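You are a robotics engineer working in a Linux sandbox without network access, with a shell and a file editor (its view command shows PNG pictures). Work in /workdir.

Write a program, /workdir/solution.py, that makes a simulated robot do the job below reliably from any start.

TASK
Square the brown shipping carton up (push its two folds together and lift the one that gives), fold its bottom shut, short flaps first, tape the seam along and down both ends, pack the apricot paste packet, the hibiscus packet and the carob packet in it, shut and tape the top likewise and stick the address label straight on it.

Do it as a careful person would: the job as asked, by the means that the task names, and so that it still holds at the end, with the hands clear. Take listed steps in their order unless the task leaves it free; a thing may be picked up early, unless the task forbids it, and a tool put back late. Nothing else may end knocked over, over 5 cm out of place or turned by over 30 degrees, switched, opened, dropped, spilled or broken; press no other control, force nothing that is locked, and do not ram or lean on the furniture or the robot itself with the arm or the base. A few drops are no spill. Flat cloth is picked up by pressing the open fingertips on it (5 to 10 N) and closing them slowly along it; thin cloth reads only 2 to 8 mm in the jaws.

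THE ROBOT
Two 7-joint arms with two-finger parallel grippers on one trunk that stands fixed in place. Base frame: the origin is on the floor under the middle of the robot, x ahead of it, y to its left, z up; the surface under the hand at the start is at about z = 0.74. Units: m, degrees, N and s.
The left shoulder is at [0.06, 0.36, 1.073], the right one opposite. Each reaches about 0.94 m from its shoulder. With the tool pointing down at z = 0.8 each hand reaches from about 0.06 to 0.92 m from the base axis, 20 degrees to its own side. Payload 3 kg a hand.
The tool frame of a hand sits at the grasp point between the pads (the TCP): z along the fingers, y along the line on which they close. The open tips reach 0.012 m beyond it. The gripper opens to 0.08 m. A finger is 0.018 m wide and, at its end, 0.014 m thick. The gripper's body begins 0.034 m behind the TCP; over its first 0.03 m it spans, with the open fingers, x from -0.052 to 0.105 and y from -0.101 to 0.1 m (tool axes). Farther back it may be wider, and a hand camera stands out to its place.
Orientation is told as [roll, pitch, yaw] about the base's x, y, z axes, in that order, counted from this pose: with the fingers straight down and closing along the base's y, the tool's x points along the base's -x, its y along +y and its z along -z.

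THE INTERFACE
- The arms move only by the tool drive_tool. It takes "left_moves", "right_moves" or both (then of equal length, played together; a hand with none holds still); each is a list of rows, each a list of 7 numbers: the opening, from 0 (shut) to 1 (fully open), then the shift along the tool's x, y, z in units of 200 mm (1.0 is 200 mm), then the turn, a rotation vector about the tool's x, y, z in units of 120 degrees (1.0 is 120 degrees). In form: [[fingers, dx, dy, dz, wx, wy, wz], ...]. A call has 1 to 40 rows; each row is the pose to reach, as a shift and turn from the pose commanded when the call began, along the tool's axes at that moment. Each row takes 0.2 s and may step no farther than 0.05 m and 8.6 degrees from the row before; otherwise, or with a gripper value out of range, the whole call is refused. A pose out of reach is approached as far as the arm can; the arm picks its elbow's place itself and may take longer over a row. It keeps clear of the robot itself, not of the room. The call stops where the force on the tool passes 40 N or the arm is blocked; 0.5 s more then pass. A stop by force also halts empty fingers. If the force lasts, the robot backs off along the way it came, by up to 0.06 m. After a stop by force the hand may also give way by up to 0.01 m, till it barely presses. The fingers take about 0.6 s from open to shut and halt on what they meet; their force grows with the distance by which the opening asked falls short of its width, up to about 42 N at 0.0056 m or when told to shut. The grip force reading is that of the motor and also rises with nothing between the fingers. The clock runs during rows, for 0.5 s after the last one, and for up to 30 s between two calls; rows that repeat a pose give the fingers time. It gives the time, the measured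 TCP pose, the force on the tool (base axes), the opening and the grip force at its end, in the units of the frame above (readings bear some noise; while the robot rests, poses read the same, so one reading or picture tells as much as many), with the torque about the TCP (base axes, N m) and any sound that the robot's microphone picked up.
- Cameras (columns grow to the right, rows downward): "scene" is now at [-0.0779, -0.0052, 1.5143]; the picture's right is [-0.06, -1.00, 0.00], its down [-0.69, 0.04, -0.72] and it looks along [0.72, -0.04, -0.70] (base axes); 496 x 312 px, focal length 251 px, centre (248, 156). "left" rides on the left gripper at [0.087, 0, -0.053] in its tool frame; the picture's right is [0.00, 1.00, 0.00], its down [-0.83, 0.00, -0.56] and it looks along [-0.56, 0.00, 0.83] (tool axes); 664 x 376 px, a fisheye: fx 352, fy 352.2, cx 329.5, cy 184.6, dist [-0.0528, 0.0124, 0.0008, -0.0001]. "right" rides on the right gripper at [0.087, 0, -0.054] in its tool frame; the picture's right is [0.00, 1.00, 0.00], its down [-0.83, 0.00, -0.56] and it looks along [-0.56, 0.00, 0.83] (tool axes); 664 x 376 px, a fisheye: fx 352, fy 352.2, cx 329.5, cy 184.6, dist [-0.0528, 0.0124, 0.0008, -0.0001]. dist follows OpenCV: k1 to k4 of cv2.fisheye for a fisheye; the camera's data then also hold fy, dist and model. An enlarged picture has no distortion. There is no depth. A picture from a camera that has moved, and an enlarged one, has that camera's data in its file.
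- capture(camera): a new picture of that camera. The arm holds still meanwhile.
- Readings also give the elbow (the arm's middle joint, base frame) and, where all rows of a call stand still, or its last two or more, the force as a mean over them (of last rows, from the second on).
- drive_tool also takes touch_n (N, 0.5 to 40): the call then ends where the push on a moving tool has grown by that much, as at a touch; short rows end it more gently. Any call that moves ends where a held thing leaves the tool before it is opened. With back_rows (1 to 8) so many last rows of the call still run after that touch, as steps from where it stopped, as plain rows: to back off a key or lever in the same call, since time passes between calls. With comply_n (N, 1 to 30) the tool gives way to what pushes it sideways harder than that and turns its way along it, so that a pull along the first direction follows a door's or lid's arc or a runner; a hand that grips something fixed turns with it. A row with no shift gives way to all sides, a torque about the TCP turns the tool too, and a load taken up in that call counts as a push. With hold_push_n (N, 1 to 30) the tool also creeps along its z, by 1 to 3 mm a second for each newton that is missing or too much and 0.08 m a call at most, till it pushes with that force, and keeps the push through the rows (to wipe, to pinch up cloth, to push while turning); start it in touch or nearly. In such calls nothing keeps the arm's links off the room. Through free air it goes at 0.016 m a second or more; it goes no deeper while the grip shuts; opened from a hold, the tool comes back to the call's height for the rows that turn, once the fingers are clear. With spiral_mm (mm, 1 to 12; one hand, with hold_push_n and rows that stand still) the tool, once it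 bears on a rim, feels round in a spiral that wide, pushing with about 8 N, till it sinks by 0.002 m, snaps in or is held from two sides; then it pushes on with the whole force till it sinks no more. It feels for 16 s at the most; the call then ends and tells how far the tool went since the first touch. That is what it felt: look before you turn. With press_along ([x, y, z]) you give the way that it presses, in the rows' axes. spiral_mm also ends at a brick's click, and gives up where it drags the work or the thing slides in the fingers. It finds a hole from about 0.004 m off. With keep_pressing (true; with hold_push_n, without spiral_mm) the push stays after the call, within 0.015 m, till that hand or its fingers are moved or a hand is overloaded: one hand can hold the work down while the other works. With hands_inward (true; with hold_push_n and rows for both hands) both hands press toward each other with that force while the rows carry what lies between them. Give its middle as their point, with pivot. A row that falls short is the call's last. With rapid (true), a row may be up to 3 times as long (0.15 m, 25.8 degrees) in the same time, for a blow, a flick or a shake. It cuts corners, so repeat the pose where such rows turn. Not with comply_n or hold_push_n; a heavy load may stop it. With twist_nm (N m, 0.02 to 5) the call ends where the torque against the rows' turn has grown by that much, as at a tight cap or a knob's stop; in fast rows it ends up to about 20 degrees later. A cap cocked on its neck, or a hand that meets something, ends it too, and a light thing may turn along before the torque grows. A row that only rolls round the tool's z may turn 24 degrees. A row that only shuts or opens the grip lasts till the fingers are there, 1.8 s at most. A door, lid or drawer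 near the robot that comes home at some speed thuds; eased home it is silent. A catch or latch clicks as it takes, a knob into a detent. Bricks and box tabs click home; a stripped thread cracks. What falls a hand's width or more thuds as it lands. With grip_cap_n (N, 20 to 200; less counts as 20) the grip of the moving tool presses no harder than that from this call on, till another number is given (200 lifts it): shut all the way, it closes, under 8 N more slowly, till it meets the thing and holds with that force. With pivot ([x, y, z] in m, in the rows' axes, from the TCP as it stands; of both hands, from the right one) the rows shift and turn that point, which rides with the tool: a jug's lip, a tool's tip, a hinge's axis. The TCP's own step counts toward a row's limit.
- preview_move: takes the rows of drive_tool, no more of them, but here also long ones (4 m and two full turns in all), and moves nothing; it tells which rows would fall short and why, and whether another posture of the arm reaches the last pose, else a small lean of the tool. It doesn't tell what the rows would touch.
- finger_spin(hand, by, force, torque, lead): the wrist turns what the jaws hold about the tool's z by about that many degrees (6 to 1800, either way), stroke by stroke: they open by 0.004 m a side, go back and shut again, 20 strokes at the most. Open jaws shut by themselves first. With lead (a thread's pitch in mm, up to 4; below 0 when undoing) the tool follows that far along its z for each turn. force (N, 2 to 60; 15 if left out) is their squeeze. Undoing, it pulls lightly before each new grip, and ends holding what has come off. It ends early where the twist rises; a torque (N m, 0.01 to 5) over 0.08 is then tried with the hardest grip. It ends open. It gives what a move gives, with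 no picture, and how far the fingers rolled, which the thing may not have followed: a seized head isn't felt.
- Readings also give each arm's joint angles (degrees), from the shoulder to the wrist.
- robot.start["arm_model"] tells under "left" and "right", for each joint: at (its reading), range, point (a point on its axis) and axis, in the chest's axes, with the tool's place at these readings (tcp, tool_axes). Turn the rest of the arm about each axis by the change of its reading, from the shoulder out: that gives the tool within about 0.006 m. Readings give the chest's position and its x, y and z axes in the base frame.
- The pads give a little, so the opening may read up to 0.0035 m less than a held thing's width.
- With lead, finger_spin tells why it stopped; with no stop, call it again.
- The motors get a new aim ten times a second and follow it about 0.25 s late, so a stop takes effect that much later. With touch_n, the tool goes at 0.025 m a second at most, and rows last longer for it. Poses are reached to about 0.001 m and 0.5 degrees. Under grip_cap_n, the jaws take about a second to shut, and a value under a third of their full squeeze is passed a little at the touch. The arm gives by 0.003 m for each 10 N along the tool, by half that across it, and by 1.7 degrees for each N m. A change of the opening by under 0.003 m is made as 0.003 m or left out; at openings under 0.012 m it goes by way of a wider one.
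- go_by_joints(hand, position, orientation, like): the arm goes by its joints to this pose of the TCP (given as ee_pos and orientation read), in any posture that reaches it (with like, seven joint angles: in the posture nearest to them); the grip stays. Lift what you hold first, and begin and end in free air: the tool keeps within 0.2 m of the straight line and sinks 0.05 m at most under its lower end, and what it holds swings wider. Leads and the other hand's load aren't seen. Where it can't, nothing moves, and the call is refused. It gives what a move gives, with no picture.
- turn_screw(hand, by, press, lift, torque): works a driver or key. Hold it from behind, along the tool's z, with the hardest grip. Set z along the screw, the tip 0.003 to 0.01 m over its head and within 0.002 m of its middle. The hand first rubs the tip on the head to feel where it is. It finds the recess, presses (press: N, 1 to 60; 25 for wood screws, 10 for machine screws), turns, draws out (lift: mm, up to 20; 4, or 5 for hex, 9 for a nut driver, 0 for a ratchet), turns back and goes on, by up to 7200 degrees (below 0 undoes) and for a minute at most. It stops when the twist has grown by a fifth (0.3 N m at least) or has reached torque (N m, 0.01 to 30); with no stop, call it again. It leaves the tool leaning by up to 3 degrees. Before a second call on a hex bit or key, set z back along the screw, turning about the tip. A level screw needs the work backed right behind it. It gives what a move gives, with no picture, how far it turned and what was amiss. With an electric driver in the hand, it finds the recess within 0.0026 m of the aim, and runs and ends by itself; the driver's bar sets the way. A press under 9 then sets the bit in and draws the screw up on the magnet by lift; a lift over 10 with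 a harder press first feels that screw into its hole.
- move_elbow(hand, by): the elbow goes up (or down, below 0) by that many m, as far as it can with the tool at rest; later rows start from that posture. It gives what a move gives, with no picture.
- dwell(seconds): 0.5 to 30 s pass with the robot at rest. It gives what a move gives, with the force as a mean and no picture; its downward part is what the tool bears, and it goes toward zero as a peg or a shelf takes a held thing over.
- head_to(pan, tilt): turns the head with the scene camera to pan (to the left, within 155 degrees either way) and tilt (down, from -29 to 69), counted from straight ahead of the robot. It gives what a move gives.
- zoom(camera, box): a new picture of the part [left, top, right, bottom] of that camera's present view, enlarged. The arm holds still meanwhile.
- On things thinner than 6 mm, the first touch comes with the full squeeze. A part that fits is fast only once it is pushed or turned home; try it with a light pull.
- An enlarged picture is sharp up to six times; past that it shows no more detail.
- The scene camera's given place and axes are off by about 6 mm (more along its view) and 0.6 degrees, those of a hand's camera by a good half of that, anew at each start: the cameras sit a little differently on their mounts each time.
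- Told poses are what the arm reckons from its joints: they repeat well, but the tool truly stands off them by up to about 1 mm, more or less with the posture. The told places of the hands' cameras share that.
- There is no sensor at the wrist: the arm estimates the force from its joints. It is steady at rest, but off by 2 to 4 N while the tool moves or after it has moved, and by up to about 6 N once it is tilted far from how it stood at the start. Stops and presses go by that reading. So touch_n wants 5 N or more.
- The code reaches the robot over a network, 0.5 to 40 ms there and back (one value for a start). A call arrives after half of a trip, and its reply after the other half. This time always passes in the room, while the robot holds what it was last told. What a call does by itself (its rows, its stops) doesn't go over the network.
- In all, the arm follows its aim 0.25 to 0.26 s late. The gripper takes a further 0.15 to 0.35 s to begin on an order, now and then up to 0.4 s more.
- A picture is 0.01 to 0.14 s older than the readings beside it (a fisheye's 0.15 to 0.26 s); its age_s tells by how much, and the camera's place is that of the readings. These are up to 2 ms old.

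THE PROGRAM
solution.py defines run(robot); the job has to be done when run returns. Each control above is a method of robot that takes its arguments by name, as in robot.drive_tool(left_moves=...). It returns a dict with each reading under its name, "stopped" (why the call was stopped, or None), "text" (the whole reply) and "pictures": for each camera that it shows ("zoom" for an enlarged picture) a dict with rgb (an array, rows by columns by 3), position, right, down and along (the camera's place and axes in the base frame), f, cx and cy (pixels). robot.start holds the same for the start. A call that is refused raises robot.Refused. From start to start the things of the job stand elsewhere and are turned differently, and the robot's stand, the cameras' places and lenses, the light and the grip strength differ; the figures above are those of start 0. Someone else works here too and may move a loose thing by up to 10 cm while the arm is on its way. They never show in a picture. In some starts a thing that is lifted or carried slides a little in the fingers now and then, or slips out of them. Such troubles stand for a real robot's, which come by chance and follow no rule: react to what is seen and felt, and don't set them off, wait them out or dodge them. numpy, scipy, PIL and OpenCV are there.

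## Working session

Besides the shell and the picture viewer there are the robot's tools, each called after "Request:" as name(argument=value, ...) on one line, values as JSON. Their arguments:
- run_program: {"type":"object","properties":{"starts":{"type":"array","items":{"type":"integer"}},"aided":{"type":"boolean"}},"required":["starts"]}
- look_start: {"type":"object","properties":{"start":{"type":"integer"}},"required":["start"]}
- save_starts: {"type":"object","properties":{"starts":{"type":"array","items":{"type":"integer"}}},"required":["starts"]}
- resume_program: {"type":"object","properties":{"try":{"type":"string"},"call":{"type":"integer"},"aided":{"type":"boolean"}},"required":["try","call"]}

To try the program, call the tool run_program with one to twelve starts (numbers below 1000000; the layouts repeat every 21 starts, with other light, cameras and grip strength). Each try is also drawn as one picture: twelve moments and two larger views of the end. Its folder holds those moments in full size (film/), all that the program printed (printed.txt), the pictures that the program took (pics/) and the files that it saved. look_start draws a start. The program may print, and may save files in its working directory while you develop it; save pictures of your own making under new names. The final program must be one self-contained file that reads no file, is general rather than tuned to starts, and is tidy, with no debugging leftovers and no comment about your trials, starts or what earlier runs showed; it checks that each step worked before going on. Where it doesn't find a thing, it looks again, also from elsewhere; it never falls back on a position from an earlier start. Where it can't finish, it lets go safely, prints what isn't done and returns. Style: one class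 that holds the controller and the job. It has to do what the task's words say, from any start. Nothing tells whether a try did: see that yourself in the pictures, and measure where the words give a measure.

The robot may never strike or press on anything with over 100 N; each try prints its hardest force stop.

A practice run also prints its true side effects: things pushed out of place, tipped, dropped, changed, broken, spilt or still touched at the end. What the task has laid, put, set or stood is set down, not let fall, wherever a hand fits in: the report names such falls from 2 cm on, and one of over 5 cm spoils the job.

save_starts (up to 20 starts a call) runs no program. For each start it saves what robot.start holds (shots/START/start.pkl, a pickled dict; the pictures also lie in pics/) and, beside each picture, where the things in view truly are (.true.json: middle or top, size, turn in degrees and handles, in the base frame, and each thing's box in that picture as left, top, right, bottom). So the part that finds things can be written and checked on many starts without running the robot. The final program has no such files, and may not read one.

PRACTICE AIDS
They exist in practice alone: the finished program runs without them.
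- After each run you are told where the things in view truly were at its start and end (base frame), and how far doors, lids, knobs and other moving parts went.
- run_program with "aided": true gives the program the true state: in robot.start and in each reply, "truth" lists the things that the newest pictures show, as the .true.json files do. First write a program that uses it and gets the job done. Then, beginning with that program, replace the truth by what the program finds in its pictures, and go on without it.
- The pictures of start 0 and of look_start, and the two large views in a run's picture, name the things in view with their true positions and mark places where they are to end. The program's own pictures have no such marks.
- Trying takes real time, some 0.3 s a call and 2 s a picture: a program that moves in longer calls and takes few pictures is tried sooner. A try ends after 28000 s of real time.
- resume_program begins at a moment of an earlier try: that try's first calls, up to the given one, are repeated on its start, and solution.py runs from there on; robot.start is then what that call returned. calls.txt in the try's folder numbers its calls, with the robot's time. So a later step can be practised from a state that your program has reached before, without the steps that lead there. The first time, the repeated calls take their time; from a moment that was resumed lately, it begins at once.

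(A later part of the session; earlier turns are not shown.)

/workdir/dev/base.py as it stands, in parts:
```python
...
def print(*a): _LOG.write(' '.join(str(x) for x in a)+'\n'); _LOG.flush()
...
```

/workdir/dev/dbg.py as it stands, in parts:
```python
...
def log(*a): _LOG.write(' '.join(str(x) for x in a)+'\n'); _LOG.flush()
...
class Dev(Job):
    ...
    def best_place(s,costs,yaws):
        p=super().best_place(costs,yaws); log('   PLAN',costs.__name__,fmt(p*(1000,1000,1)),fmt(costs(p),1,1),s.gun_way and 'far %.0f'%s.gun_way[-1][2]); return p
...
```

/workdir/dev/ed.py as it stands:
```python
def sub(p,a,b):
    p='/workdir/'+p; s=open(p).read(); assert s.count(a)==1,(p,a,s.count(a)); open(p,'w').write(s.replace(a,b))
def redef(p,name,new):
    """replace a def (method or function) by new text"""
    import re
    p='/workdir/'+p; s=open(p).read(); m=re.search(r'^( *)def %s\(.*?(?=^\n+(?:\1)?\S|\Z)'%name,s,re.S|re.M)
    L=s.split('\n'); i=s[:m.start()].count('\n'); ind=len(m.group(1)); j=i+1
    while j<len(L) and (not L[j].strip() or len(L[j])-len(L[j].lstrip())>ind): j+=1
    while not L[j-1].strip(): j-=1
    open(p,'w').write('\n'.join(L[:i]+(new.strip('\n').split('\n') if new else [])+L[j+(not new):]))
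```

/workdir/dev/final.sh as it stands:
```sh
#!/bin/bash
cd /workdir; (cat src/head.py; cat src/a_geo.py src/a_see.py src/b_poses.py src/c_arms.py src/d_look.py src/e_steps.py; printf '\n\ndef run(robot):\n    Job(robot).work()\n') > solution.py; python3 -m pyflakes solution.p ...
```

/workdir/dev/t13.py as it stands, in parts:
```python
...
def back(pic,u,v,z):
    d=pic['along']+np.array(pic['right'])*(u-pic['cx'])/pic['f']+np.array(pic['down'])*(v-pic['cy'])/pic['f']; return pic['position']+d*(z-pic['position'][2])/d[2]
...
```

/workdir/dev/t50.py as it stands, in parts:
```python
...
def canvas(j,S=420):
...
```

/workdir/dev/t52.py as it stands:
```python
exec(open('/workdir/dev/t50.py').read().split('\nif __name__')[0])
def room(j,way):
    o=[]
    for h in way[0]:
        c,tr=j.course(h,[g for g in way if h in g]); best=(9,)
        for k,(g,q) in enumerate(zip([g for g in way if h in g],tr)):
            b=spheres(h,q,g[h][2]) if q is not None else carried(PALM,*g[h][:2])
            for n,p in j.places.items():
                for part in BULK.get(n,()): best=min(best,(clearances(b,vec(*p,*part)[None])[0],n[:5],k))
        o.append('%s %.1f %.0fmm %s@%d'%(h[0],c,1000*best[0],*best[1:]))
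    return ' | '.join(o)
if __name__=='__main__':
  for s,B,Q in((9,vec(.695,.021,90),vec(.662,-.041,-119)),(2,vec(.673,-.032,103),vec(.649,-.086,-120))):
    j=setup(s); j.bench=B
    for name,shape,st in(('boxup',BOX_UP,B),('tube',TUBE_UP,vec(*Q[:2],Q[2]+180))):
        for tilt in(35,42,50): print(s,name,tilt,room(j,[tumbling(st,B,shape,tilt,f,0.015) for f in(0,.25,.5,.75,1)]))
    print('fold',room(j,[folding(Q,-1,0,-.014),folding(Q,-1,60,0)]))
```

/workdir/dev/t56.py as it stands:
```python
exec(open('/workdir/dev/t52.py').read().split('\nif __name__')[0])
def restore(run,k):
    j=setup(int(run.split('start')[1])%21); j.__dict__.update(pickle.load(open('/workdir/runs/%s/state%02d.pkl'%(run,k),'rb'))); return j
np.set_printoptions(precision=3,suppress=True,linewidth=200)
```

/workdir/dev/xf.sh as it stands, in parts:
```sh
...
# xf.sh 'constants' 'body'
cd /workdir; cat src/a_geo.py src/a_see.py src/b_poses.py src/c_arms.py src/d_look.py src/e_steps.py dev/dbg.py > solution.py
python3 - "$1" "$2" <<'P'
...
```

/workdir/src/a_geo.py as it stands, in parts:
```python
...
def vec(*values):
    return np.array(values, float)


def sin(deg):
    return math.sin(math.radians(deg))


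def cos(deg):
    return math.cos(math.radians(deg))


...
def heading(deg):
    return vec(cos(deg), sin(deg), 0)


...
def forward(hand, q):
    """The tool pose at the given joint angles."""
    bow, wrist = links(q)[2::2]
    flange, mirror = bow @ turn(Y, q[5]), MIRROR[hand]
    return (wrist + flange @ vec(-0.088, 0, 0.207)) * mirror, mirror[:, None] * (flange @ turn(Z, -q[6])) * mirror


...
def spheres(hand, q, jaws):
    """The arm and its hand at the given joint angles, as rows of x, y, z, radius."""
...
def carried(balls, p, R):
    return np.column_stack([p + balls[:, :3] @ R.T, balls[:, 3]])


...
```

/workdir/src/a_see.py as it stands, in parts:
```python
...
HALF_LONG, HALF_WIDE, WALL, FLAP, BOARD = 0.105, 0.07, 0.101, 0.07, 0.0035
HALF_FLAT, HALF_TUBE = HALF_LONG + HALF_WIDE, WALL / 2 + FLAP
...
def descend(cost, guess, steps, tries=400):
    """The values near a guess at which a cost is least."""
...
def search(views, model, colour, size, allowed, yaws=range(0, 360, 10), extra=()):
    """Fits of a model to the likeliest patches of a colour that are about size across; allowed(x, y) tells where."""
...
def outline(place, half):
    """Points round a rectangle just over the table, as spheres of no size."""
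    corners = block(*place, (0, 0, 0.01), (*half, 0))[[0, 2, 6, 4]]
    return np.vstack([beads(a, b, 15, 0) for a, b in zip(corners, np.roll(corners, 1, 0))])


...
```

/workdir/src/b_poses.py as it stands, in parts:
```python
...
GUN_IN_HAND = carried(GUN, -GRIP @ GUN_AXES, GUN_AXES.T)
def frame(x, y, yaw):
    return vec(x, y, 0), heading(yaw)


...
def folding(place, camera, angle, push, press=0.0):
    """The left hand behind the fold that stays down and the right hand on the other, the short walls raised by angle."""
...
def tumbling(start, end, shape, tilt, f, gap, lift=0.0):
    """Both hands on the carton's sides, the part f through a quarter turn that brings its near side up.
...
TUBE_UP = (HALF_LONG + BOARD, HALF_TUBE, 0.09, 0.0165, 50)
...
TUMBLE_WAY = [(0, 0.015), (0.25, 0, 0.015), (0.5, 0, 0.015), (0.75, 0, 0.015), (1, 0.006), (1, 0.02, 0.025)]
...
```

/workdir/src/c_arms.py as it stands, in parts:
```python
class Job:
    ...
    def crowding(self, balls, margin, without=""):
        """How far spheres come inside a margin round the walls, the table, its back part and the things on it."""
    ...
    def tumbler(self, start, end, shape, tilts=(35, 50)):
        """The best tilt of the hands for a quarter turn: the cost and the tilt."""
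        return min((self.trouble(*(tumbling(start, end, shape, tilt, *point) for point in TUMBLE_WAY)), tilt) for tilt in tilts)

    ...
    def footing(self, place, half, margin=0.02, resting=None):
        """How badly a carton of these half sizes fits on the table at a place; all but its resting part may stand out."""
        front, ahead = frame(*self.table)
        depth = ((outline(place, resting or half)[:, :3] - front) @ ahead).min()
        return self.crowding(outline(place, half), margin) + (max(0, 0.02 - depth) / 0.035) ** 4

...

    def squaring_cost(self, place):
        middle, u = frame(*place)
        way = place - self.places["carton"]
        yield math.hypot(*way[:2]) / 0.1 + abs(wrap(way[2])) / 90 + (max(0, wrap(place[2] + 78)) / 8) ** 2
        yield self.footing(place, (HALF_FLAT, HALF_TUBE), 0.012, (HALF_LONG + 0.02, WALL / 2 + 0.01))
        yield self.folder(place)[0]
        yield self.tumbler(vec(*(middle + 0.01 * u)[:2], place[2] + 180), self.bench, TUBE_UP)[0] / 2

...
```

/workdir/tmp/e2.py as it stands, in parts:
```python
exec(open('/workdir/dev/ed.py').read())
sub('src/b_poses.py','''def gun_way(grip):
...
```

```bash
cd /workdir && for r in runs/09[26]_start*; do python3 - $r <<'E'
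import sys,re,math
L=open(sys.argv[1]+'/log.txt').read().split('STEP 4')[0].split('\n')
s=[l for l in L if 'SEE ' in l]; p=[l for l in L if 'PLAN squaring' in l][-1]
def g(l):
    m=re.search(r'\[(-?\d+) (-?\d+)\] \[(-?\d+)',l); return [int(x) for x in m.groups()]
a,b=g(s[-2]),g(s[-1]); u=(math.cos(math.radians(a[2])),math.sin(math.radians(a[2]))); d=(b[0]-a[0],b[1]-a[1])
print(sys.argv[1][5:],a,b,'along %.0f across %.0f'%(d[0]*u[0]+d[1]*u[1],d[1]*u[0]-d[0]*u[1]),p[21:70])
E
done
```

```text
092_start0 [692, -36, 276] [691, -7, 275] along -29 across 2  [680 -57 -90] [0.3 0.0 0.1 0.0] far 60
092_start1 [625, 311, -91] [626, 348, -91] along -37 across 0  [621 313 -91] [0.9 0.6 0.5 1.9] far 52
092_start10 [777, -109, 273] [779, -78, 272] along -31 across 4  [775 -110 -87] [0.9 0.0 0.3 0.1] far 60
092_start12 [689, -14, 282] [684, 18, 282] along -32 across 2  [688 -16 -77] [1.0 0.0 0.1 0.1] far 60
092_start14 [710, 23, 282] [707, 53, 280] along -30 across 3  [727 34 -78] [0.2 0.0 0.1 0.0] far 60
092_start15 [705, -43, 273] [707, -14, 272] along -29 across 4  [707 -44 -77] [0.1 0.0 0.1 0.1] far 60
092_start16 [636, 324, -128] [665, 353, -131] along -41 across 5  [637 327 -129] [1.0 0.1 0.2 3.0] far 52
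092_start18 [767, -23, 275] [769, 5, 274] along -28 across 4  [766 -22 -81] [0.7 0.0 0.2 0.1] far 60
092_start2 [818, -49, -82] [814, -17, -84] along -32 across 0  [816 -48 -83] [0.7 0.0 3.6 5.1] far 60
092_start4 [608, 349, -124] [636, 382, -125] along -43 across 5  [608 350 -127] [1.3 0.1 0.2 3.2] far 52
092_start5 [725, -36, -82] [725, -9, -83] along -27 across 4  [724 -35 -81] [0.7 0.0 0.2 0.3] far 60
092_start9 [665, -47, 243] [685, -20, 242] along -33 across 6  [662 -48 -120] [0.4 0.3 0.4 0.6] far 60
096_start1 [626, 312, -91] [626, 347, -91] along -35 across -1  [623 314 -92] [0.7 0.6 0.5 1.9] far 52
096_start12 [684, -18, -80] [680, 13, -80] along -31 across 1  [684 -18 -76] [1.0 0.0 0.1 0.1] far 63
096_start15 [706, -43, 273] [707, -14, 273] along -29 across 3  [703 -43 -78] [0.1 0.0 0.1 0.1] far 63
096_start16 [638, 325, 233] [663, 353, 231] along -37 across 3  [636 328 -129] [1.0 0.1 0.2 3.0] far 52
096_start24 [713, -77, -101] [725, -43, -104] along -36 across 5  [711 -78 -102] [0.4 0.0 0.1 0.1] far 63
096_start27 [775, -95, 283] [767, -66, 284] along -30 across -1  [776 -96 -75] [1.3 0.0 0.9 0.6] far 63
096_start32 [673, -94, -114] [691, -61, -116] along -37 across 3  [670 -95 -117] [1.1 0.1 0.3 0.3] far 63
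096_start34 [661, -58, -116] [679, -32, -117] along -31 across 5  [658 -54 -118] [1.2 0.0 0.3 0.5] far 63
096_start38 [736, -43, 281] [733, -6, 281] along -37 across 4  [735 -45 -76] [0.5 0.0 0.1 0.1] far 63
096_start40 [724, -83, 256] [735, -56, 256] along -29 across 4  [722 -81 -104] [0.8 0.0 0.2 0.1] far 63
096_start46 [629, 339, 239] [652, 373, 239] along -41 across 2  [623 339 -128] [1.4 0.1 0.2 2.9] far 52
096_start8 [746, -114, 288] [737, -87, 288] along -28 across -0  [744 -119 -81] [0.4 0.0 0.1 0.0] far 63
```

```bash
cd /workdir && cat dev/t50.py | head -30; cat > dev/t101.py <<'E'
exec(open('/workdir/dev/t56.py').read())
import os,time
seen=set()
for run in sorted(os.listdir('/workdir/runs'))[::-1]:
    if run[:3] not in ('096','092','090') or not os.path.exists('/workdir/runs/%s/state03.pkl'%run): continue
    n=int(run.split('start')[1])%21
    if n in seen: continue
    seen.add(n); j=restore(run,3)
    def costs(off):
        def f(place):
            middle,u=frame(*place); g=j.squaring_cost(place)
            for _ in range(3): yield next(g)
            yield j.tumbler(vec(*(middle+off*u)[:2],place[2]+180),j.bench,TUBE_UP)[0]/2
        return f
    out='%2d'%n
    for off in (0.01,-0.025):
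        p=j.best_place(costs(off),range(-120,-74,15)); out+=' | %s %s'%((p*(1000,1000,1)).round(),np.round(list(costs(-0.025)(p)),1))
    print(out,flush=True)
E
time python3 dev/t101.py x
```

```text
exec(open('/workdir/dev/t21.py').read().split('\nif __name__')[0])
def canvas(j,S=420):
    front,ahead=frame(*j.table); side=left_of(ahead)
    im=np.full((int(0.75*S),int(1.25*S),3),255,np.uint8)
    def px(p): p=flat(p)-front; return (int((0.625-p@side)*S),int((0.55-p@ahead)*S))
    def poly(c,col,w=1): cv2.polylines(im,[np.array([px(p) for p in c])],True,col,w,cv2.LINE_AA)
    def rect(place,half,col,mid=(0,0),w=1): poly(block(*place,(*mid,0),(*half,0))[[0,2,6,4]],col,w)
    rect(j.table,(0.23,0.625),(0,120,0),(0.23,0))
    for n,p in j.places.items():
        for b in BULK.get(n,()): rect(p,b[3:5],(0,0,200) if n!='label' else (60,60,60),b[:2])
    for h in HANDS: cv2.circle(im,px(SHOULDER[h]),int(0.8*S),(220,220,220),1)
    def arrow(place,col): c,u=frame(*place); cv2.arrowedLine(im,px(c),px(c+0.06*u),col,1,cv2.LINE_AA)
    return im,rect,arrow
if __name__=='__main__':
    ims=[]
    for s in range(21):
        j=setup(s); im,rect,arrow=canvas(j,340); rect(j.places['carton'],(HALF_FLAT,HALF_TUBE),(0,100,160)); arrow(j.places['carton'],(0,100,160)); cv2.putText(im,str(s),(5,20),0,0.6,(0,0,0),2); ims.append(im)
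    ims+=[ims[0]*0]*3
    cv2.imwrite('/workdir/tmp/lay.png',np.vstack([np.hstack(ims[k:k+4]) for k in range(0,24,4)]))
 8 | [ 744. -119.  -81.] [0.4 0.  0.1 0.1] | [ 740. -112.  -82.] [0.4 0.  0.1 0.1]
 4 | [ 622.  340. -128.] [ 1.4  0.2  0.2 17.6] | [641. 300. -92.] [1.4 1.2 0.8 1.4]
19 | [ 723.  -81. -104.] [0.8 0.  0.3 0.6] | [675. -89. -76.] [1.  0.  0.1 0.2]
17 | [734. -45. -76.] [0.5 0.  0.1 0.2] | [ 724.  -33. -102.] [0.3 0.  0.2 0. ]
13 | [ 659.  -54. -118.] [1.2 0.  0.3 0.7] | [ 655.  -56. -118.] [1.2 0.  0.3 0.5]
11 | [ 670.  -95. -117.] [1.1 0.1 0.3 0.5] | [ 668.  -95. -117.] [1.1 0.1 0.4 0.3]
 6 | [776. -96. -75.] [1.3 0.  0.9 0.9] | [ 781. -116.  -76.] [1.3 0.1 1.  0.6]
 3 | [ 711.  -78. -102.] [0.4 0.  0.1 0.4] | [706. -89. -76.] [0.7 0.  0.1 0.1]
16 | [ 637.  327. -129.] [ 1.   0.1  0.2 20.3] | [ 634.  329. -121.] [0.9 0.3 0.3 3.1]
15 | [703. -43. -78.] [0.1 0.  0.1 0.7] | [713. -80. -86.] [0.4 0.  0.1 0. ]
12 | [684. -18. -76.] [1.  0.  0.1 0.7] | [ 715.  -11. -100.] [0.8 0.  0.2 0.1]
 1 | [623. 314. -92.] [2.6 0.5 0.5 2.2] | [626. 316. -94.] [2.6 0.4 0.5 1.9]
 9 | [ 662.  -48. -120.] [0.4 0.3 0.4 1.2] | [ 660.  -45. -119.] [0.4 0.3 0.5 0.8]
 5 | [729. -35. -82.] [0.7 0.  0.2 0.5] | [705. -37. -77.] [0.8 0.  0.1 0.5]
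 2 | [816. -48. -83.] [ 0.7  0.   3.7 21.3] | [ 644.  -95. -118.] [1.5 4.3 3.1 3.3]
18 | [766. -22. -81.] [0.7 0.  0.2 0.2] | [779. -18. -91.] [0.7 0.  0.1 0.1]
14 | [725.  34. -78.] [0.2 0.  0.1 0.1] | [723.  34. -78.] [0.2 0.  0.1 0.1]
10 | [ 775. -109.  -87.] [0.9 0.  0.3 0.1] | [ 778. -109.  -88.] [0.9 0.  0.2 0.1]
 0 | [679. -57. -89.] [0.3 0.  0.1 0. ] | [686. -59. -91.] [0.3 0.  0.1 0. ]
 7 | [726. -78. -78.] [0.2 0.  0.1 0.2] | [726. -78. -78.] [0.2 0.  0.1 0.2]
20 | [ 718.  -79. -104.] [0.8 0.  0.2 0.5] | [ 717.  -83. -102.] [0.7 0.  0.1 0.1]
real	3m25.007s
user	3m24.851s
sys	0m0.208s
```

```bash
cd /workdir && cat > dev/t102.py <<'E'
exec(open('/workdir/dev/t56.py').read())
j=restore('092_start2',3); print(j.table,j.bench,j.places)
im,rect,arrow=canvas(j,700)
for P,col in ((vec(.816,-.048,-83),(255,0,0)),(vec(.644,-.095,-118),(0,150,200))):
    middle,u=frame(*P); st=vec(*(middle-0.025*u)[:2],P[2]+180)
    rect(P,(HALF_FLAT,HALF_TUBE),col); arrow(P,col)
    for tilt in (35,42,50): print(tilt,room(j,[tumbling(st,j.bench,TUBE_UP,tilt,*p) for p in TUMBLE_WAY]), j.tumbler(st,j.bench,TUBE_UP,(tilt,)))
    for c in (1,-1): print('fold',c,room(j,[folding(P,c,0,-.014),folding(P,c,60,0)]))
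    front,ahead=frame(*j.table); print('depth',(middle-front)@ahead, j.crowding(outline(P,(HALF_FLAT,HALF_TUBE)),0.012))
rect(j.bench,(HALF_LONG,HALF_WIDE),(0,0,0))
cv2.imwrite('/workdir/tmp/m.png',im)
E
python3 dev/t102.py x; sed -n '/STEP 3/,/STEP 5/p' runs/092_start2/log.txt | grep -E "tumble|SEE|NOTE" | cut -c1-260
```

```text
[ 0.56  -0.031  0.107] [  0.671  -0.025 102.585] {'carton': array([  0.754,  -0.068, 271.027]), 'label': array([  0.697,  -0.333, 335.49 ]), 'tape gun': array([  0.88 ,   0.312, 268.7  ]), 'apricot paste packet': array([0.668, 0.354, 0.024]), 'hibiscus packet': array([0.674, 0.27 , 8.312]), 'carob packet': array([0.679, 0.186, 2.588]), 'tray': array([  0.673,   0.27 , -86.238])}
35 l 0.1 -13mm tape @0 | r 61.3 14mm label@4 (np.float64(86.7920116664798), 35)
42 l 0.1 -12mm tape @0 | r 60.0 13mm label@4 (np.float64(91.3497641594595), 42)
50 l 0.4 -10mm carob@0 | r 1.0 12mm label@4 (np.float64(42.96930348758323), 50)
fold 1 l 0.0 6mm tray@0 | r 0.9 1mm label@0
fold -1 l 0.0 6mm tray@0 | r 0.9 1mm label@0
depth 0.25573410656825085 0.0
35 l 0.0 10mm carob@4 | r 61.3 14mm label@4 (np.float64(61.55813325521909), 35)
42 l 0.1 12mm carob@0 | r 60.1 13mm label@4 (np.float64(60.32802752169031), 42)
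50 l 0.3 7mm carob@0 | r 5.7 12mm label@4 (np.float64(6.722892747544515), 50)
fold 1 l 0.1 25mm carob@0 | r 0.8 -4mm label@0
fold -1 l 0.1 25mm carob@0 | r 0.2 -4mm label@0
depth 0.08364640426259747 0.3151173586313305
   SEE flat_model 0.78 [754 -68] [271] err [0.1 -1.3 -0.0]
   SEE flat_model 0.77 [818 -49] [-82] err [1.0 -1.7 -0.2]
   SEE tube_model 0.65 [814 -17] [-84 90] err [2.8 -0.3 -1.5]
#70 t157 work.attempt.stand_up.tumble.approach dr | L[474 433 1123] F[-3 -0 -0] T[0.07 -0.20 0.08] o48.1 q[-7 -24 -2 136 -1 69 -9] | R[466 -469 1123] F[1 -1 -0] T[0.14 0.09 0.08] o48.1 q[-14 -24 -1 136 -0 69 -15] ||  C[813 -27 742] y-82 t0
#71 t159 work.attempt.stand_up.tumble.approach.swing_to go | L[672 255 1132] F[-4 2 -1] T[-0.14 -0.35 0.29] o48.1 q[7 2 -5 115 48 52 -89] || lw=91 C[813 -27 742] y-82 t0
#72 t162 work.attempt.stand_up.tumble.approach.swing_to go | L[799 111 1070] F[-2 3 -1] T[0.01 -0.16 0.10] o48.1 q[24 28 -10 94 98 34 -168] || lw=91 rw=91 C[813 -27 742] y-82 t0
#73 t164 work.attempt.stand_up.tumble.approach.swing_to go | R[676 -317 1124] F[2 -2 -0] T[0.13 0.05 0.32] o48.1 q[-4 5 0 110 40 60 -90] || lw=91 rw=91 C[813 -27 742] y-82 t0
#74 t167 work.attempt.stand_up.tumble.approach.swing_to go | R[830 -164 1070] F[1 -4 0] T[0.04 -0.09 0.36] o48.1 q[5 34 2 85 80 50 -165] || lw=91 rw=91 C[813 -27 742] y-82 t0
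#75 t169 work.attempt.stand_up.tumble.approach dr | L[800 110 833] F[0 -1 5] T[0.26 0.15 0.42] o48.1 q[20 51 -6 88 119 39 -194] | R[830 -165 833] F[2 -3 -0] T[0.05 -0.03 0.53] o48.1 q[3 56 5 78 91 47 -186] || lw=91 rw=91 C[813 -27 742] y-82 t0
#76 t170 work.attempt.stand_up.tumble dr | L[802 96 829] F[-5 8 -1] T[0.05 -0.36 0.30] o48.1 q[21 52 -6 86 120 38 -195] | R[828 -150 830] F[3 -10 -1] T[0.22 -0.08 0.35] o48.1 q[4 57 6 78 91 46 -186] || lw=89 rw=89 C[813 -26 742] y-83 t0
#77 t174 work.attempt.stand_up.tumble dr | L[662 100 875] F[-4 13 0] T[0.09 -0.20 0.30] o48.1 q[18 42 -10 96 70 77 -89] | R[714 -142 876] F[1 -14 1] T[0.12 -0.43 -0.22] o48.1 q[7 68 -5 48 51 106 -84] || lw=90 rw=90 C[601 -39 877] y-78 t90
#78 t176 work.attempt.stand_up.tumble dr | L[662 100 860] F[-5 14 -2] T[-0.22 -0.25 0.41] o48.1 q[18 43 -10 95 71 76 -90] | R[714 -142 863] F[0 -13 3] T[0.11 -0.55 -0.07] o48.1 q[7 69 -5 46 51 106 -84] || lw=90 rw=90 C[601 -39 863] y-78 t90
#79 t178 work.attempt.stand_up.tumble dr | L[656 120 886] F[-4 4 -2] T[-0.16 -0.26 0.39] o48.1 q[17 39 -11 98 69 78 -89] | R[718 -162 887] F[-0 -4 -1] T[0.12 -0.24 -0.09] o48.1 q[5 68 -5 45 50 109 -84] || lw=90 rw=90 C[601 -39 861] y-78 t90
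   SEE model 0.65 [674 -24] [101 2 -4] err [2.3 -0.3 -0.6]
```

View /workdir/tmp/m.png

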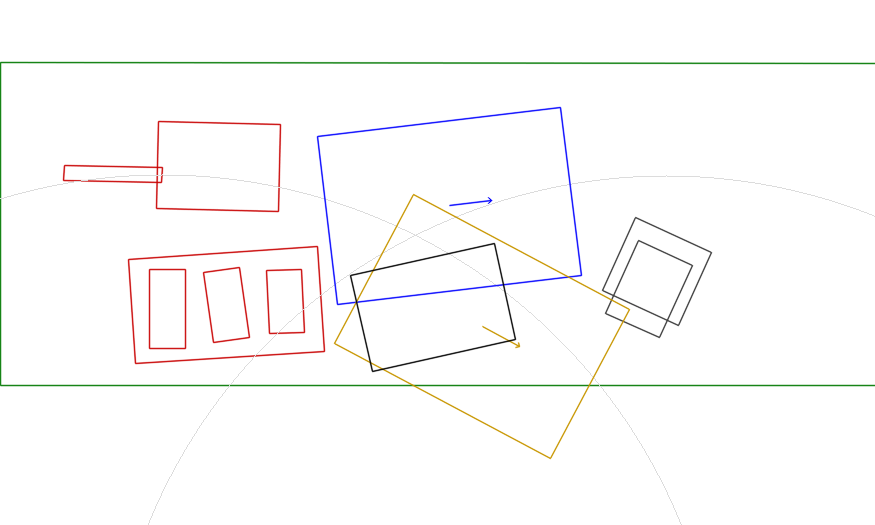

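```bash
cd /workdir && cat > dev/t103.py <<'E'
exec(open('/workdir/dev/t56.py').read())
j=restore('092_start2',3)
def costs(off):
    def f(place):
        middle,u=frame(*place); g=j.squaring_cost(place)
        for _ in range(3): yield next(g)
        yield j.tumbler(vec(*(middle+off*u)[:2],place[2]+180),j.bench,TUBE_UP)[0]/2
    return f
for seed in ((.816,-.048,-83),(.82,-.06,-100),(.84,-.07,-90),(.78,-.07,-105)):
    p=descend(lambda *p:sum(costs(-0.022)(vec(*p))),vec(*seed),(0.02,0.02,7),60); print(p,np.round(list(costs(-0.022)(p)),1))
    middle,u=frame(*p); st=vec(*(middle-0.022*u)[:2],p[2]+180)
    print('  ',room(j,[tumbling(st,j.bench,TUBE_UP,50,*q) for q in TUMBLE_WAY]),'| fold',room(j,[folding(p,-1,0,-.014),folding(p,-1,60,0)]))
for off in (-0.005,-0.012,-0.018,-0.022):
  for run in ('092_start2','096_start16','096_start46'):
    j=restore(run,3); p=j.best_place(costs(off),range(-120,-74,15)); print(off,run,p,np.round(list(costs(-0.025)(p)),1),flush=True)
E
time python3 dev/t103.py x
```

```text
[  0.816  -0.049 -82.21 ] [ 0.7  0.   4.2 18.8]
   l 0.4 -9mm tape @0 | r 1.0 12mm label@4 | fold l 0.0 5mm tray@0 | r 1.9 2mm label@0
[  0.816  -0.048 -82.279] [ 0.7  0.   4.  19. ]
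   l 0.4 -9mm tape @0 | r 1.0 12mm label@4 | fold l 0.0 5mm tray@0 | r 1.7 2mm label@0
[  0.816  -0.049 -82.181] [ 0.7  0.   4.3 18.7]
   l 0.4 -9mm tape @0 | r 1.0 12mm label@4 | fold l 0.0 5mm tray@0 | r 1.9 2mm label@0
[  0.805  -0.061 -78.047] [ 0.6  0.  23.7  1. ]
   l 0.7 10mm carob@0 | r 1.0 12mm label@4 | fold l 0.0 -1mm tray@0 | r 3.9 -10mm label@0
-0.005 092_start2 [   0.648   -0.089 -119.079] [ 1.4  3.2  2.8 22. ]
-0.005 096_start16 [   0.63     0.332 -127.102] [ 1.   0.2  0.2 14.6]
-0.005 096_start46 [   0.614    0.347 -125.657] [ 1.3  0.2  0.3 12.4]
-0.012 092_start2 [   0.647   -0.089 -118.789] [ 1.4  3.2  3.  18.1]
-0.012 096_start16 [   0.636    0.328 -124.358] [1.  0.2 0.2 9.3]
-0.012 096_start46 [   0.603    0.355 -124.098] [1.2 0.3 0.3 7.5]
-0.018 092_start2 [   0.647   -0.089 -118.451] [ 1.4  3.3  3.2 18.2]
-0.018 096_start16 [   0.633    0.33  -122.786] [1.  0.2 0.2 5.4]
-0.018 096_start46 [  0.634   0.308 -92.467] [1.3 1.1 0.8 1.8]
-0.022 092_start2 [   0.645   -0.09  -118.226] [ 1.4  3.6  3.1 17.9]
-0.022 096_start16 [   0.633    0.33  -121.702] [0.9 0.3 0.2 3.2]
-0.022 096_start46 [  0.635   0.307 -92.297] [1.3 1.1 0.8 1.8]
real	2m18.642s
user	2m18.596s
sys	0m0.159s
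```

```bash
cd /workdir && grep -H "PLAN squaring" runs/*_start{2,23,44,9}/log.txt 2>/dev/null | cut -c1-120 | tail -20
```

```text
runs/044_start2/log.txt:   PLAN squaring_cost [819 -46 -84] [0.7 0.0 3.5 0.2]
runs/045_start2/log.txt:   PLAN squaring_cost [809 -41 -82] [0.7 0.0 4.9 30.9]
runs/046_start2/log.txt:   PLAN squaring_cost [804 -52 -78] [0.6 0.0 5.9 1.1]
runs/047_start2/log.txt:   PLAN squaring_cost [820 -51 -82] [0.8 0.0 2.9 2.7]
runs/048_start2/log.txt:   PLAN squaring_cost [819 -50 -82] [0.7 0.0 3.0 3.6]
runs/053_start2/log.txt:   PLAN squaring_cost [818 -50 -82] [0.7 0.0 3.0 2.3]
runs/065_start2/log.txt:   PLAN squaring_cost [818 -49 -83] [0.7 0.0 3.0 5.7]
runs/066_start2/log.txt:   PLAN squaring_cost [816 -49 -83] [0.7 0.0 3.0 4.0]
runs/067_start2/log.txt:   PLAN squaring_cost [669 -84 -127] [1.3 1.0 0.7 1.6]
runs/090_start2/log.txt:   PLAN squaring_cost [816 -48 -83] [0.7 0.0 3.3 5.5]
runs/091_start2/log.txt:   PLAN squaring_cost [816 -48 -83] [0.7 0.0 3.9 5.1] far 63
runs/092_start2/log.txt:   PLAN squaring_cost [816 -48 -83] [0.7 0.0 3.6 5.1] far 60
runs/065_start9/log.txt:   PLAN squaring_cost [686 -27 -116] [0.5 6.7 5.7 0.3]
runs/065_start9/log.txt:   PLAN squaring_cost [686 -27 -116] [0.1 6.6 5.8 0.3]
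runs/065_start9/log.txt:   PLAN squaring_cost [686 -27 -116] [0.1 6.6 5.8 0.3]
runs/066_start9/log.txt:   PLAN squaring_cost [665 -44 -120] [0.4 0.2 0.3 0.7]
runs/067_start9/log.txt:   PLAN squaring_cost [663 -47 -120] [0.4 0.3 0.4 0.6]
runs/085_start9/log.txt:   PLAN squaring_cost [665 -48 -121] [0.4 0.3 0.4 0.7]
runs/085_start9/log.txt:   PLAN squaring_cost [664 -49 -121] [0.4 0.3 0.3 0.7]
runs/092_start9/log.txt:   PLAN squaring_cost [662 -48 -120] [0.4 0.3 0.4 0.6] far 60
```

```bash
cd /workdir && sed -n '/STEP 3/,/STEP 5/p' runs/067_start2/log.txt | grep -E "SEE|NOTE|FAIL|PLAN" | cut -c1-200; grep PLAN runs/067_start2/log.txt; cat > dev/t104.py <<'E'
exec(open('/workdir/dev/t103.py').read().split('for seed in')[0])
for seed in ((.669,-.084,-127),(.68,-.08,-135),(.66,-.09,-122)):
    print(np.round(list(costs(-0.025)(vec(*seed))),1))
    p=descend(lambda *p:sum(costs(-0.025)(vec(*p))),vec(*seed),(0.02,0.02,7),60); print(p,np.round(list(costs(-0.025)(p)),1))
    middle,u=frame(*p); st=vec(*(middle-0.025*u)[:2],p[2]+180)
    print('  ',room(j,[tumbling(st,j.bench,TUBE_UP,50,*q) for q in TUMBLE_WAY]),'| fold',room(j,[folding(p,-1,0,-.014),folding(p,-1,60,0)]))
E
python3 dev/t104.py x
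```

```text
   SEE tube_model 0.69 [756 -67] [270 2] err [1.6 0.1 -1.1]
   SEE flat_model 0.72 [755 -68] [271] err [0.7 -0.7 0.1]
   PLAN squaring_cost [669 -84 -127] [1.3 1.0 0.7 1.6]
   SEE flat_model 0.84 [670 -83] [236] err [-1.4 -2.3 0.4]
   SEE tube_model 0.78 [691 -58] [235 90] err [1.4 -0.3 -0.6]
   SEE model 0.67 [705 -8] [88 1 -1] err [3.0 -2.0 -2.2]
   PLAN bench_cost [702 -8 89] [0.0 0.0 0.0 7.4 1.6]
   PLAN berth_cost [661 -116 76] [1.5 0.1 0.0 0.0 0.1 0.2]
   PLAN dock_cost [692 -3 25] [0.1 0.7 0.1 0.5 0.0 0.4 0.9]
   PLAN squaring_cost [669 -84 -127] [1.3 1.0 0.7 1.6]
[ 1.3  1.3  0.6 19.8]
[   0.669   -0.086 -127.213] [ 1.3  1.1  0.8 19.7]
   l 0.1 9mm carob@0 | r 38.8 12mm label@4 | fold l 0.4 26mm carob@0 | r 0.3 12mm label@0
[ 1.3  0.8 62.9 21.3]
[   0.669   -0.086 -127.184] [ 1.3  1.1  0.8 19.7]
   l 0.1 9mm carob@0 | r 38.7 12mm label@4 | fold l 0.4 26mm carob@0 | r 0.3 12mm label@0
[ 1.3  1.8  3.  20. ]
[   0.669   -0.086 -127.231] [ 1.3  1.1  0.8 19.7]
   l 0.1 9mm carob@0 | r 38.7 12mm label@4 | fold l 0.4 26mm carob@0 | r 0.3 12mm label@0
```

```bash
cd /workdir && python3 - <<'E'
exec(open('dev/ed.py').read())
sub('src/c_arms.py','''    def squaring_cost(self, place):
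        middle, u = frame(*place)
        way = place - self.places["carton"]
''','''    def squaring_cost(self, place):
        """The flat carton's place for squaring; it slides to the left hand then, which must not bring it near the table's back."""
        (middle, u), ahead = frame(*place), heading(self.table[2])
        way, tube = place - self.places["carton"], middle + 0.01 * u + 0.04 * max(0, -u @ ahead) * ahead
''')
sub('src/c_arms.py','''vec(*(middle + 0.01 * u)[:2], place[2] + 180)''','''vec(*tube[:2], place[2] + 180)''')
E
cat > dev/t105.py <<'E'
exec(open('/workdir/dev/t103.py').read().split('for seed in')[0].replace("j=restore('092_start2',3)",""))
for run in sys.argv[2:]:
    j=restore(run,3); p=j.best_place(j.squaring_cost,range(-120,-74,15)); print(run,p,np.round(list(j.squaring_cost(p)),1),np.round(list(costs(-0.025)(p)),1),flush=True)
E
python3 dev/t105.py x 092_start2 091_start2 096_start16 096_start46 092_start4 & python3 dev/t105.py x 092_start1 092_start9 096_start32 096_start34 096_start24; wait
```

```text
092_start2 [   0.652   -0.086 -120.548] [1.4 2.9 1.9 3. ] [ 1.4  2.9  1.9 22.6]
092_start1 [  0.623   0.318 -93.818] [2.6 0.4 0.5 1.6] [2.6 0.4 0.5 2.1]
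091_start2 [   0.653   -0.087 -120.717] [1.4 2.6 2.3 3. ] [ 1.4  2.6  2.3 22. ]
092_start9 [   0.66    -0.046 -119.213] [0.4 0.4 0.4 0.5] [0.4 0.4 0.4 0.9]
096_start32 [   0.67    -0.095 -117.325] [1.1 0.1 0.4 0.3] [1.1 0.1 0.4 0.5]
096_start34 [   0.657   -0.056 -118.528] [1.2 0.  0.3 0.4] [1.2 0.  0.3 0.6]
096_start16 [   0.631    0.331 -119.772] [0.9 0.3 0.2 3.1] [0.9 0.3 0.2 3.1]
096_start24 [  0.698  -0.074 -74.402] [1.  0.  0.1 0.1] [1.  0.  0.1 0.4]
096_start46 [  0.627   0.31  -90.755] [1.3 1.4 0.7 1.3] [1.3 1.4 0.7 1.5]
092_start4 [  0.628   0.314 -93.413] [1.3 0.8 0.6 1.5] [1.3 0.8 0.6 1.8]
```

```bash
cd /workdir && python3 - <<'E'
exec(open('dev/ed.py').read())
sub('src/c_arms.py','''        yield self.footing(place, (HALF_FLAT, HALF_TUBE), 0.012,''','''        yield 2 * self.footing(place, (HALF_FLAT, HALF_TUBE), 0.012,''')
E
python3 dev/t105.py x 092_start2 091_start2 096_start16 096_start46 & python3 dev/t105.py x 092_start1 092_start9 092_start4 090_start2; wait; dev/final.sh; wc -l solution.py
```

```text
092_start2 [  0.816  -0.048 -82.76 ] [0.7 0.  3.6 5.1] [ 0.7  0.   3.6 21.3]
092_start1 [  0.625   0.317 -93.211] [2.6 0.7 0.7 1.6] [2.6 0.7 0.7 2.1]
091_start2 [  0.816  -0.048 -82.786] [0.7 0.  3.9 5. ] [ 0.7  0.   3.9 21.7]
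092_start9 [   0.661   -0.045 -119.005] [0.4 0.6 0.5 0.5] [0.4 0.6 0.5 0.8]
096_start16 [   0.635    0.33  -119.259] [0.9 0.5 0.4 3.1] [0.9 0.5 0.4 3.1]
092_start4 [  0.631   0.312 -92.629] [1.3 1.2 0.9 1.4] [1.3 1.2 0.9 1.7]
090_start2 [  0.816  -0.048 -82.967] [0.7 0.  3.3 5.4] [ 0.7  0.   3.3 21.4]
096_start46 [   0.618    0.346 -118.284] [1.2 0.6 0.4 3. ] [1.2 0.6 0.4 3. ]
1608 solution.py
```

```bash
cd /workdir && cat > dev/t106.py <<'E'
exec(open('/workdir/dev/t56.py').read())
import re,os
for run in sorted(os.listdir('/workdir/runs')):
    if run[:3] not in sys.argv[2:]: continue
    q={}; out=[]; best=None
    for l in open('/workdir/runs/%s/log.txt'%run):
        if l.startswith('STEP') and best: out.append(best); best=None
        if not l.startswith('#'): continue
        for h,m in re.findall(r'\| ([LR])\[.*? q\[(.*?)\]',l): q[h]=vec(*map(float,m.split()))
        if 'run_tape' in l and len(q)==2:
            R=spheres('right',q['R'],0.8); Lb=spheres('left',q['L'],0.3); G=carried(GUN_IN_HAND,*forward('left',q['L']))
            for nm,A in (('gun',G),('arm',Lb)):
                D=np.linalg.norm(A[:,None,:3]-R[:18,:3],axis=2)-A[:,3:]-R[:18,3]; i,k=np.unravel_index(D.argmin(),D.shape)
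                c=(round(1000*D.min()),nm,int(i),int(k),l.split()[0],q['R'].astype(int).tolist())
                if best is None or c<best: best=c
    print(run,*out)
E
python3 dev/t106.py x 092 096
```

```text
092_start0 (7, 'gun', 12, 16, '#154', [11, 38, 14, 93, 55, 36, 79]) (19, 'gun', 12, 16, '#420', [16, 45, 9, 90, 64, 35, 71])
092_start1 (9, 'gun', 5, 16, '#241', [30, 70, 29, 55, -38, 10, -172]) (5, 'gun', 5, 16, '#540', [36, 79, 22, 47, -31, 7, -174])
092_start10 (6, 'gun', 5, 16, '#164', [12, 38, 14, 94, 56, 35, 79]) (11, 'gun', 12, 16, '#438', [16, 44, 9, 92, 65, 33, 71])
092_start12 (4, 'gun', 5, 16, '#161', [20, 41, 5, 88, 59, 39, 80]) (11, 'gun', 5, 16, '#273', [20, 41, 5, 88, 59, 40, 80])
092_start14 (19, 'gun', 12, 16, '#155', [20, 40, 4, 88, 61, 39, 79]) (-6, 'gun', 5, 16, '#425', [25, 47, 0, 87, 69, 38, 72])
092_start15 (8, 'gun', 12, 16, '#148', [6, 40, 19, 93, 59, 37, 73]) (-2, 'gun', 5, 16, '#412', [16, 46, 9, 90, 63, 35, 71]) (4, 'gun', 12, 16, '#521', [17, 46, 8, 90, 63, 36, 71])
092_start16 (-3, 'gun', 5, 16, '#171', [39, 71, 17, 50, -30, 11, -167]) (5, 'gun', 5, 16, '#463', [48, 78, 3, 45, -4, 6, -179])
092_start18 (-7, 'gun', 12, 16, '#168', [30, 41, -8, 88, 68, 45, 76]) (9, 'gun', 12, 16, '#437', [25, 47, -1, 86, 69, 40, 72])
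092_start2 (18, 'gun', 12, 16, '#168', [12, 43, 15, 86, 59, 37, 77]) (14, 'gun', 5, 16, '#449', [29, 48, -7, 85, 73, 41, 71])
092_start4 (16, 'gun', 5, 16, '#170', [30, 72, 30, 52, -42, 12, -169]) (13, 'gun', 5, 16, '#454', [36, 78, 22, 47, -37, 8, -166])
092_start5 (0, 'gun', 12, 16, '#163', [22, 47, 4, 79, 65, 42, 77]) (7, 'gun', 5, 16, '#434', [25, 54, 2, 75, 62, 39, 80])
092_start9 (2, 'gun', 12, 16, '#163', [11, 38, 15, 94, 55, 35, 79]) (5, 'gun', 12, 16, '#444', [16, 45, 8, 91, 64, 35, 72])
096_start1 (13, 'gun', 12, 16, '#222', [31, 69, 29, 55, -34, 13, -177]) (2, 'gun', 5, 16, '#508', [38, 79, 21, 46, -22, 8, -183])
096_start12 (3, 'gun', 0, 10, '#165', [30, 40, -8, 88, 68, 44, 77]) (6, 'gun', 12, 16, '#444', [24, 48, 0, 85, 67, 40, 72])
096_start15 (14, 'gun', 12, 16, '#155', [23, 43, 1, 84, 68, 44, 74]) (2, 'gun', 4, 16, '#262', [21, 44, 2, 84, 66, 44, 74]) (6, 'gun', 5, 16, '#539', [18, 49, 9, 84, 61, 36, 75])
096_start16 (3, 'gun', 12, 16, '#186', [38, 70, 19, 50, -32, 12, -166]) (-1, 'gun', 5, 16, '#478', [42, 79, 12, 44, -24, 8, -169])
096_start24 (10, 'gun', 5, 16, '#165', [22, 44, 5, 83, 57, 39, 84]) (13, 'gun', 5, 16, '#441', [25, 49, 2, 83, 66, 37, 75])
096_start27 (-1, 'gun', 0, 10, '#162', [28, 42, -5, 86, 65, 46, 77]) (12, 'gun', 12, 16, '#450', [28, 48, -4, 84, 71, 42, 71])
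096_start32 (7, 'gun', 12, 16, '#173', [12, 40, 15, 91, 53, 34, 83]) (4, 'gun', 5, 16, '#464', [21, 46, 4, 89, 68, 35, 71])
096_start34 (8, 'gun', 12, 16, '#166', [21, 37, 2, 93, 63, 41, 76]) (-3, 'gun', 5, 16, '#440', [15, 45, 11, 92, 62, 34, 71])
096_start38 (19, 'gun', 5, 16, '#165', [13, 38, 14, 94, 56, 35, 79]) (13, 'gun', 5, 16, '#439', [18, 45, 8, 91, 65, 34, 71])
096_start40 (15, 'gun', 5, 16, '#165', [21, 42, 5, 86, 66, 42, 74]) (16, 'gun', 5, 16, '#441', [29, 48, -6, 84, 72, 42, 72])
096_start46 (14, 'gun', 12, 16, '#175', [32, 69, 27, 54, -35, 13, -172]) (3, 'gun', 5, 16, '#464', [35, 78, 22, 48, -38, 7, -167])
096_start8 (0, 'gun', 5, 16, '#166', [25, 40, -3, 90, 66, 43, 76]) (7, 'gun', 5, 16, '#436', [18, 46, 7, 89, 63, 37, 71])
```

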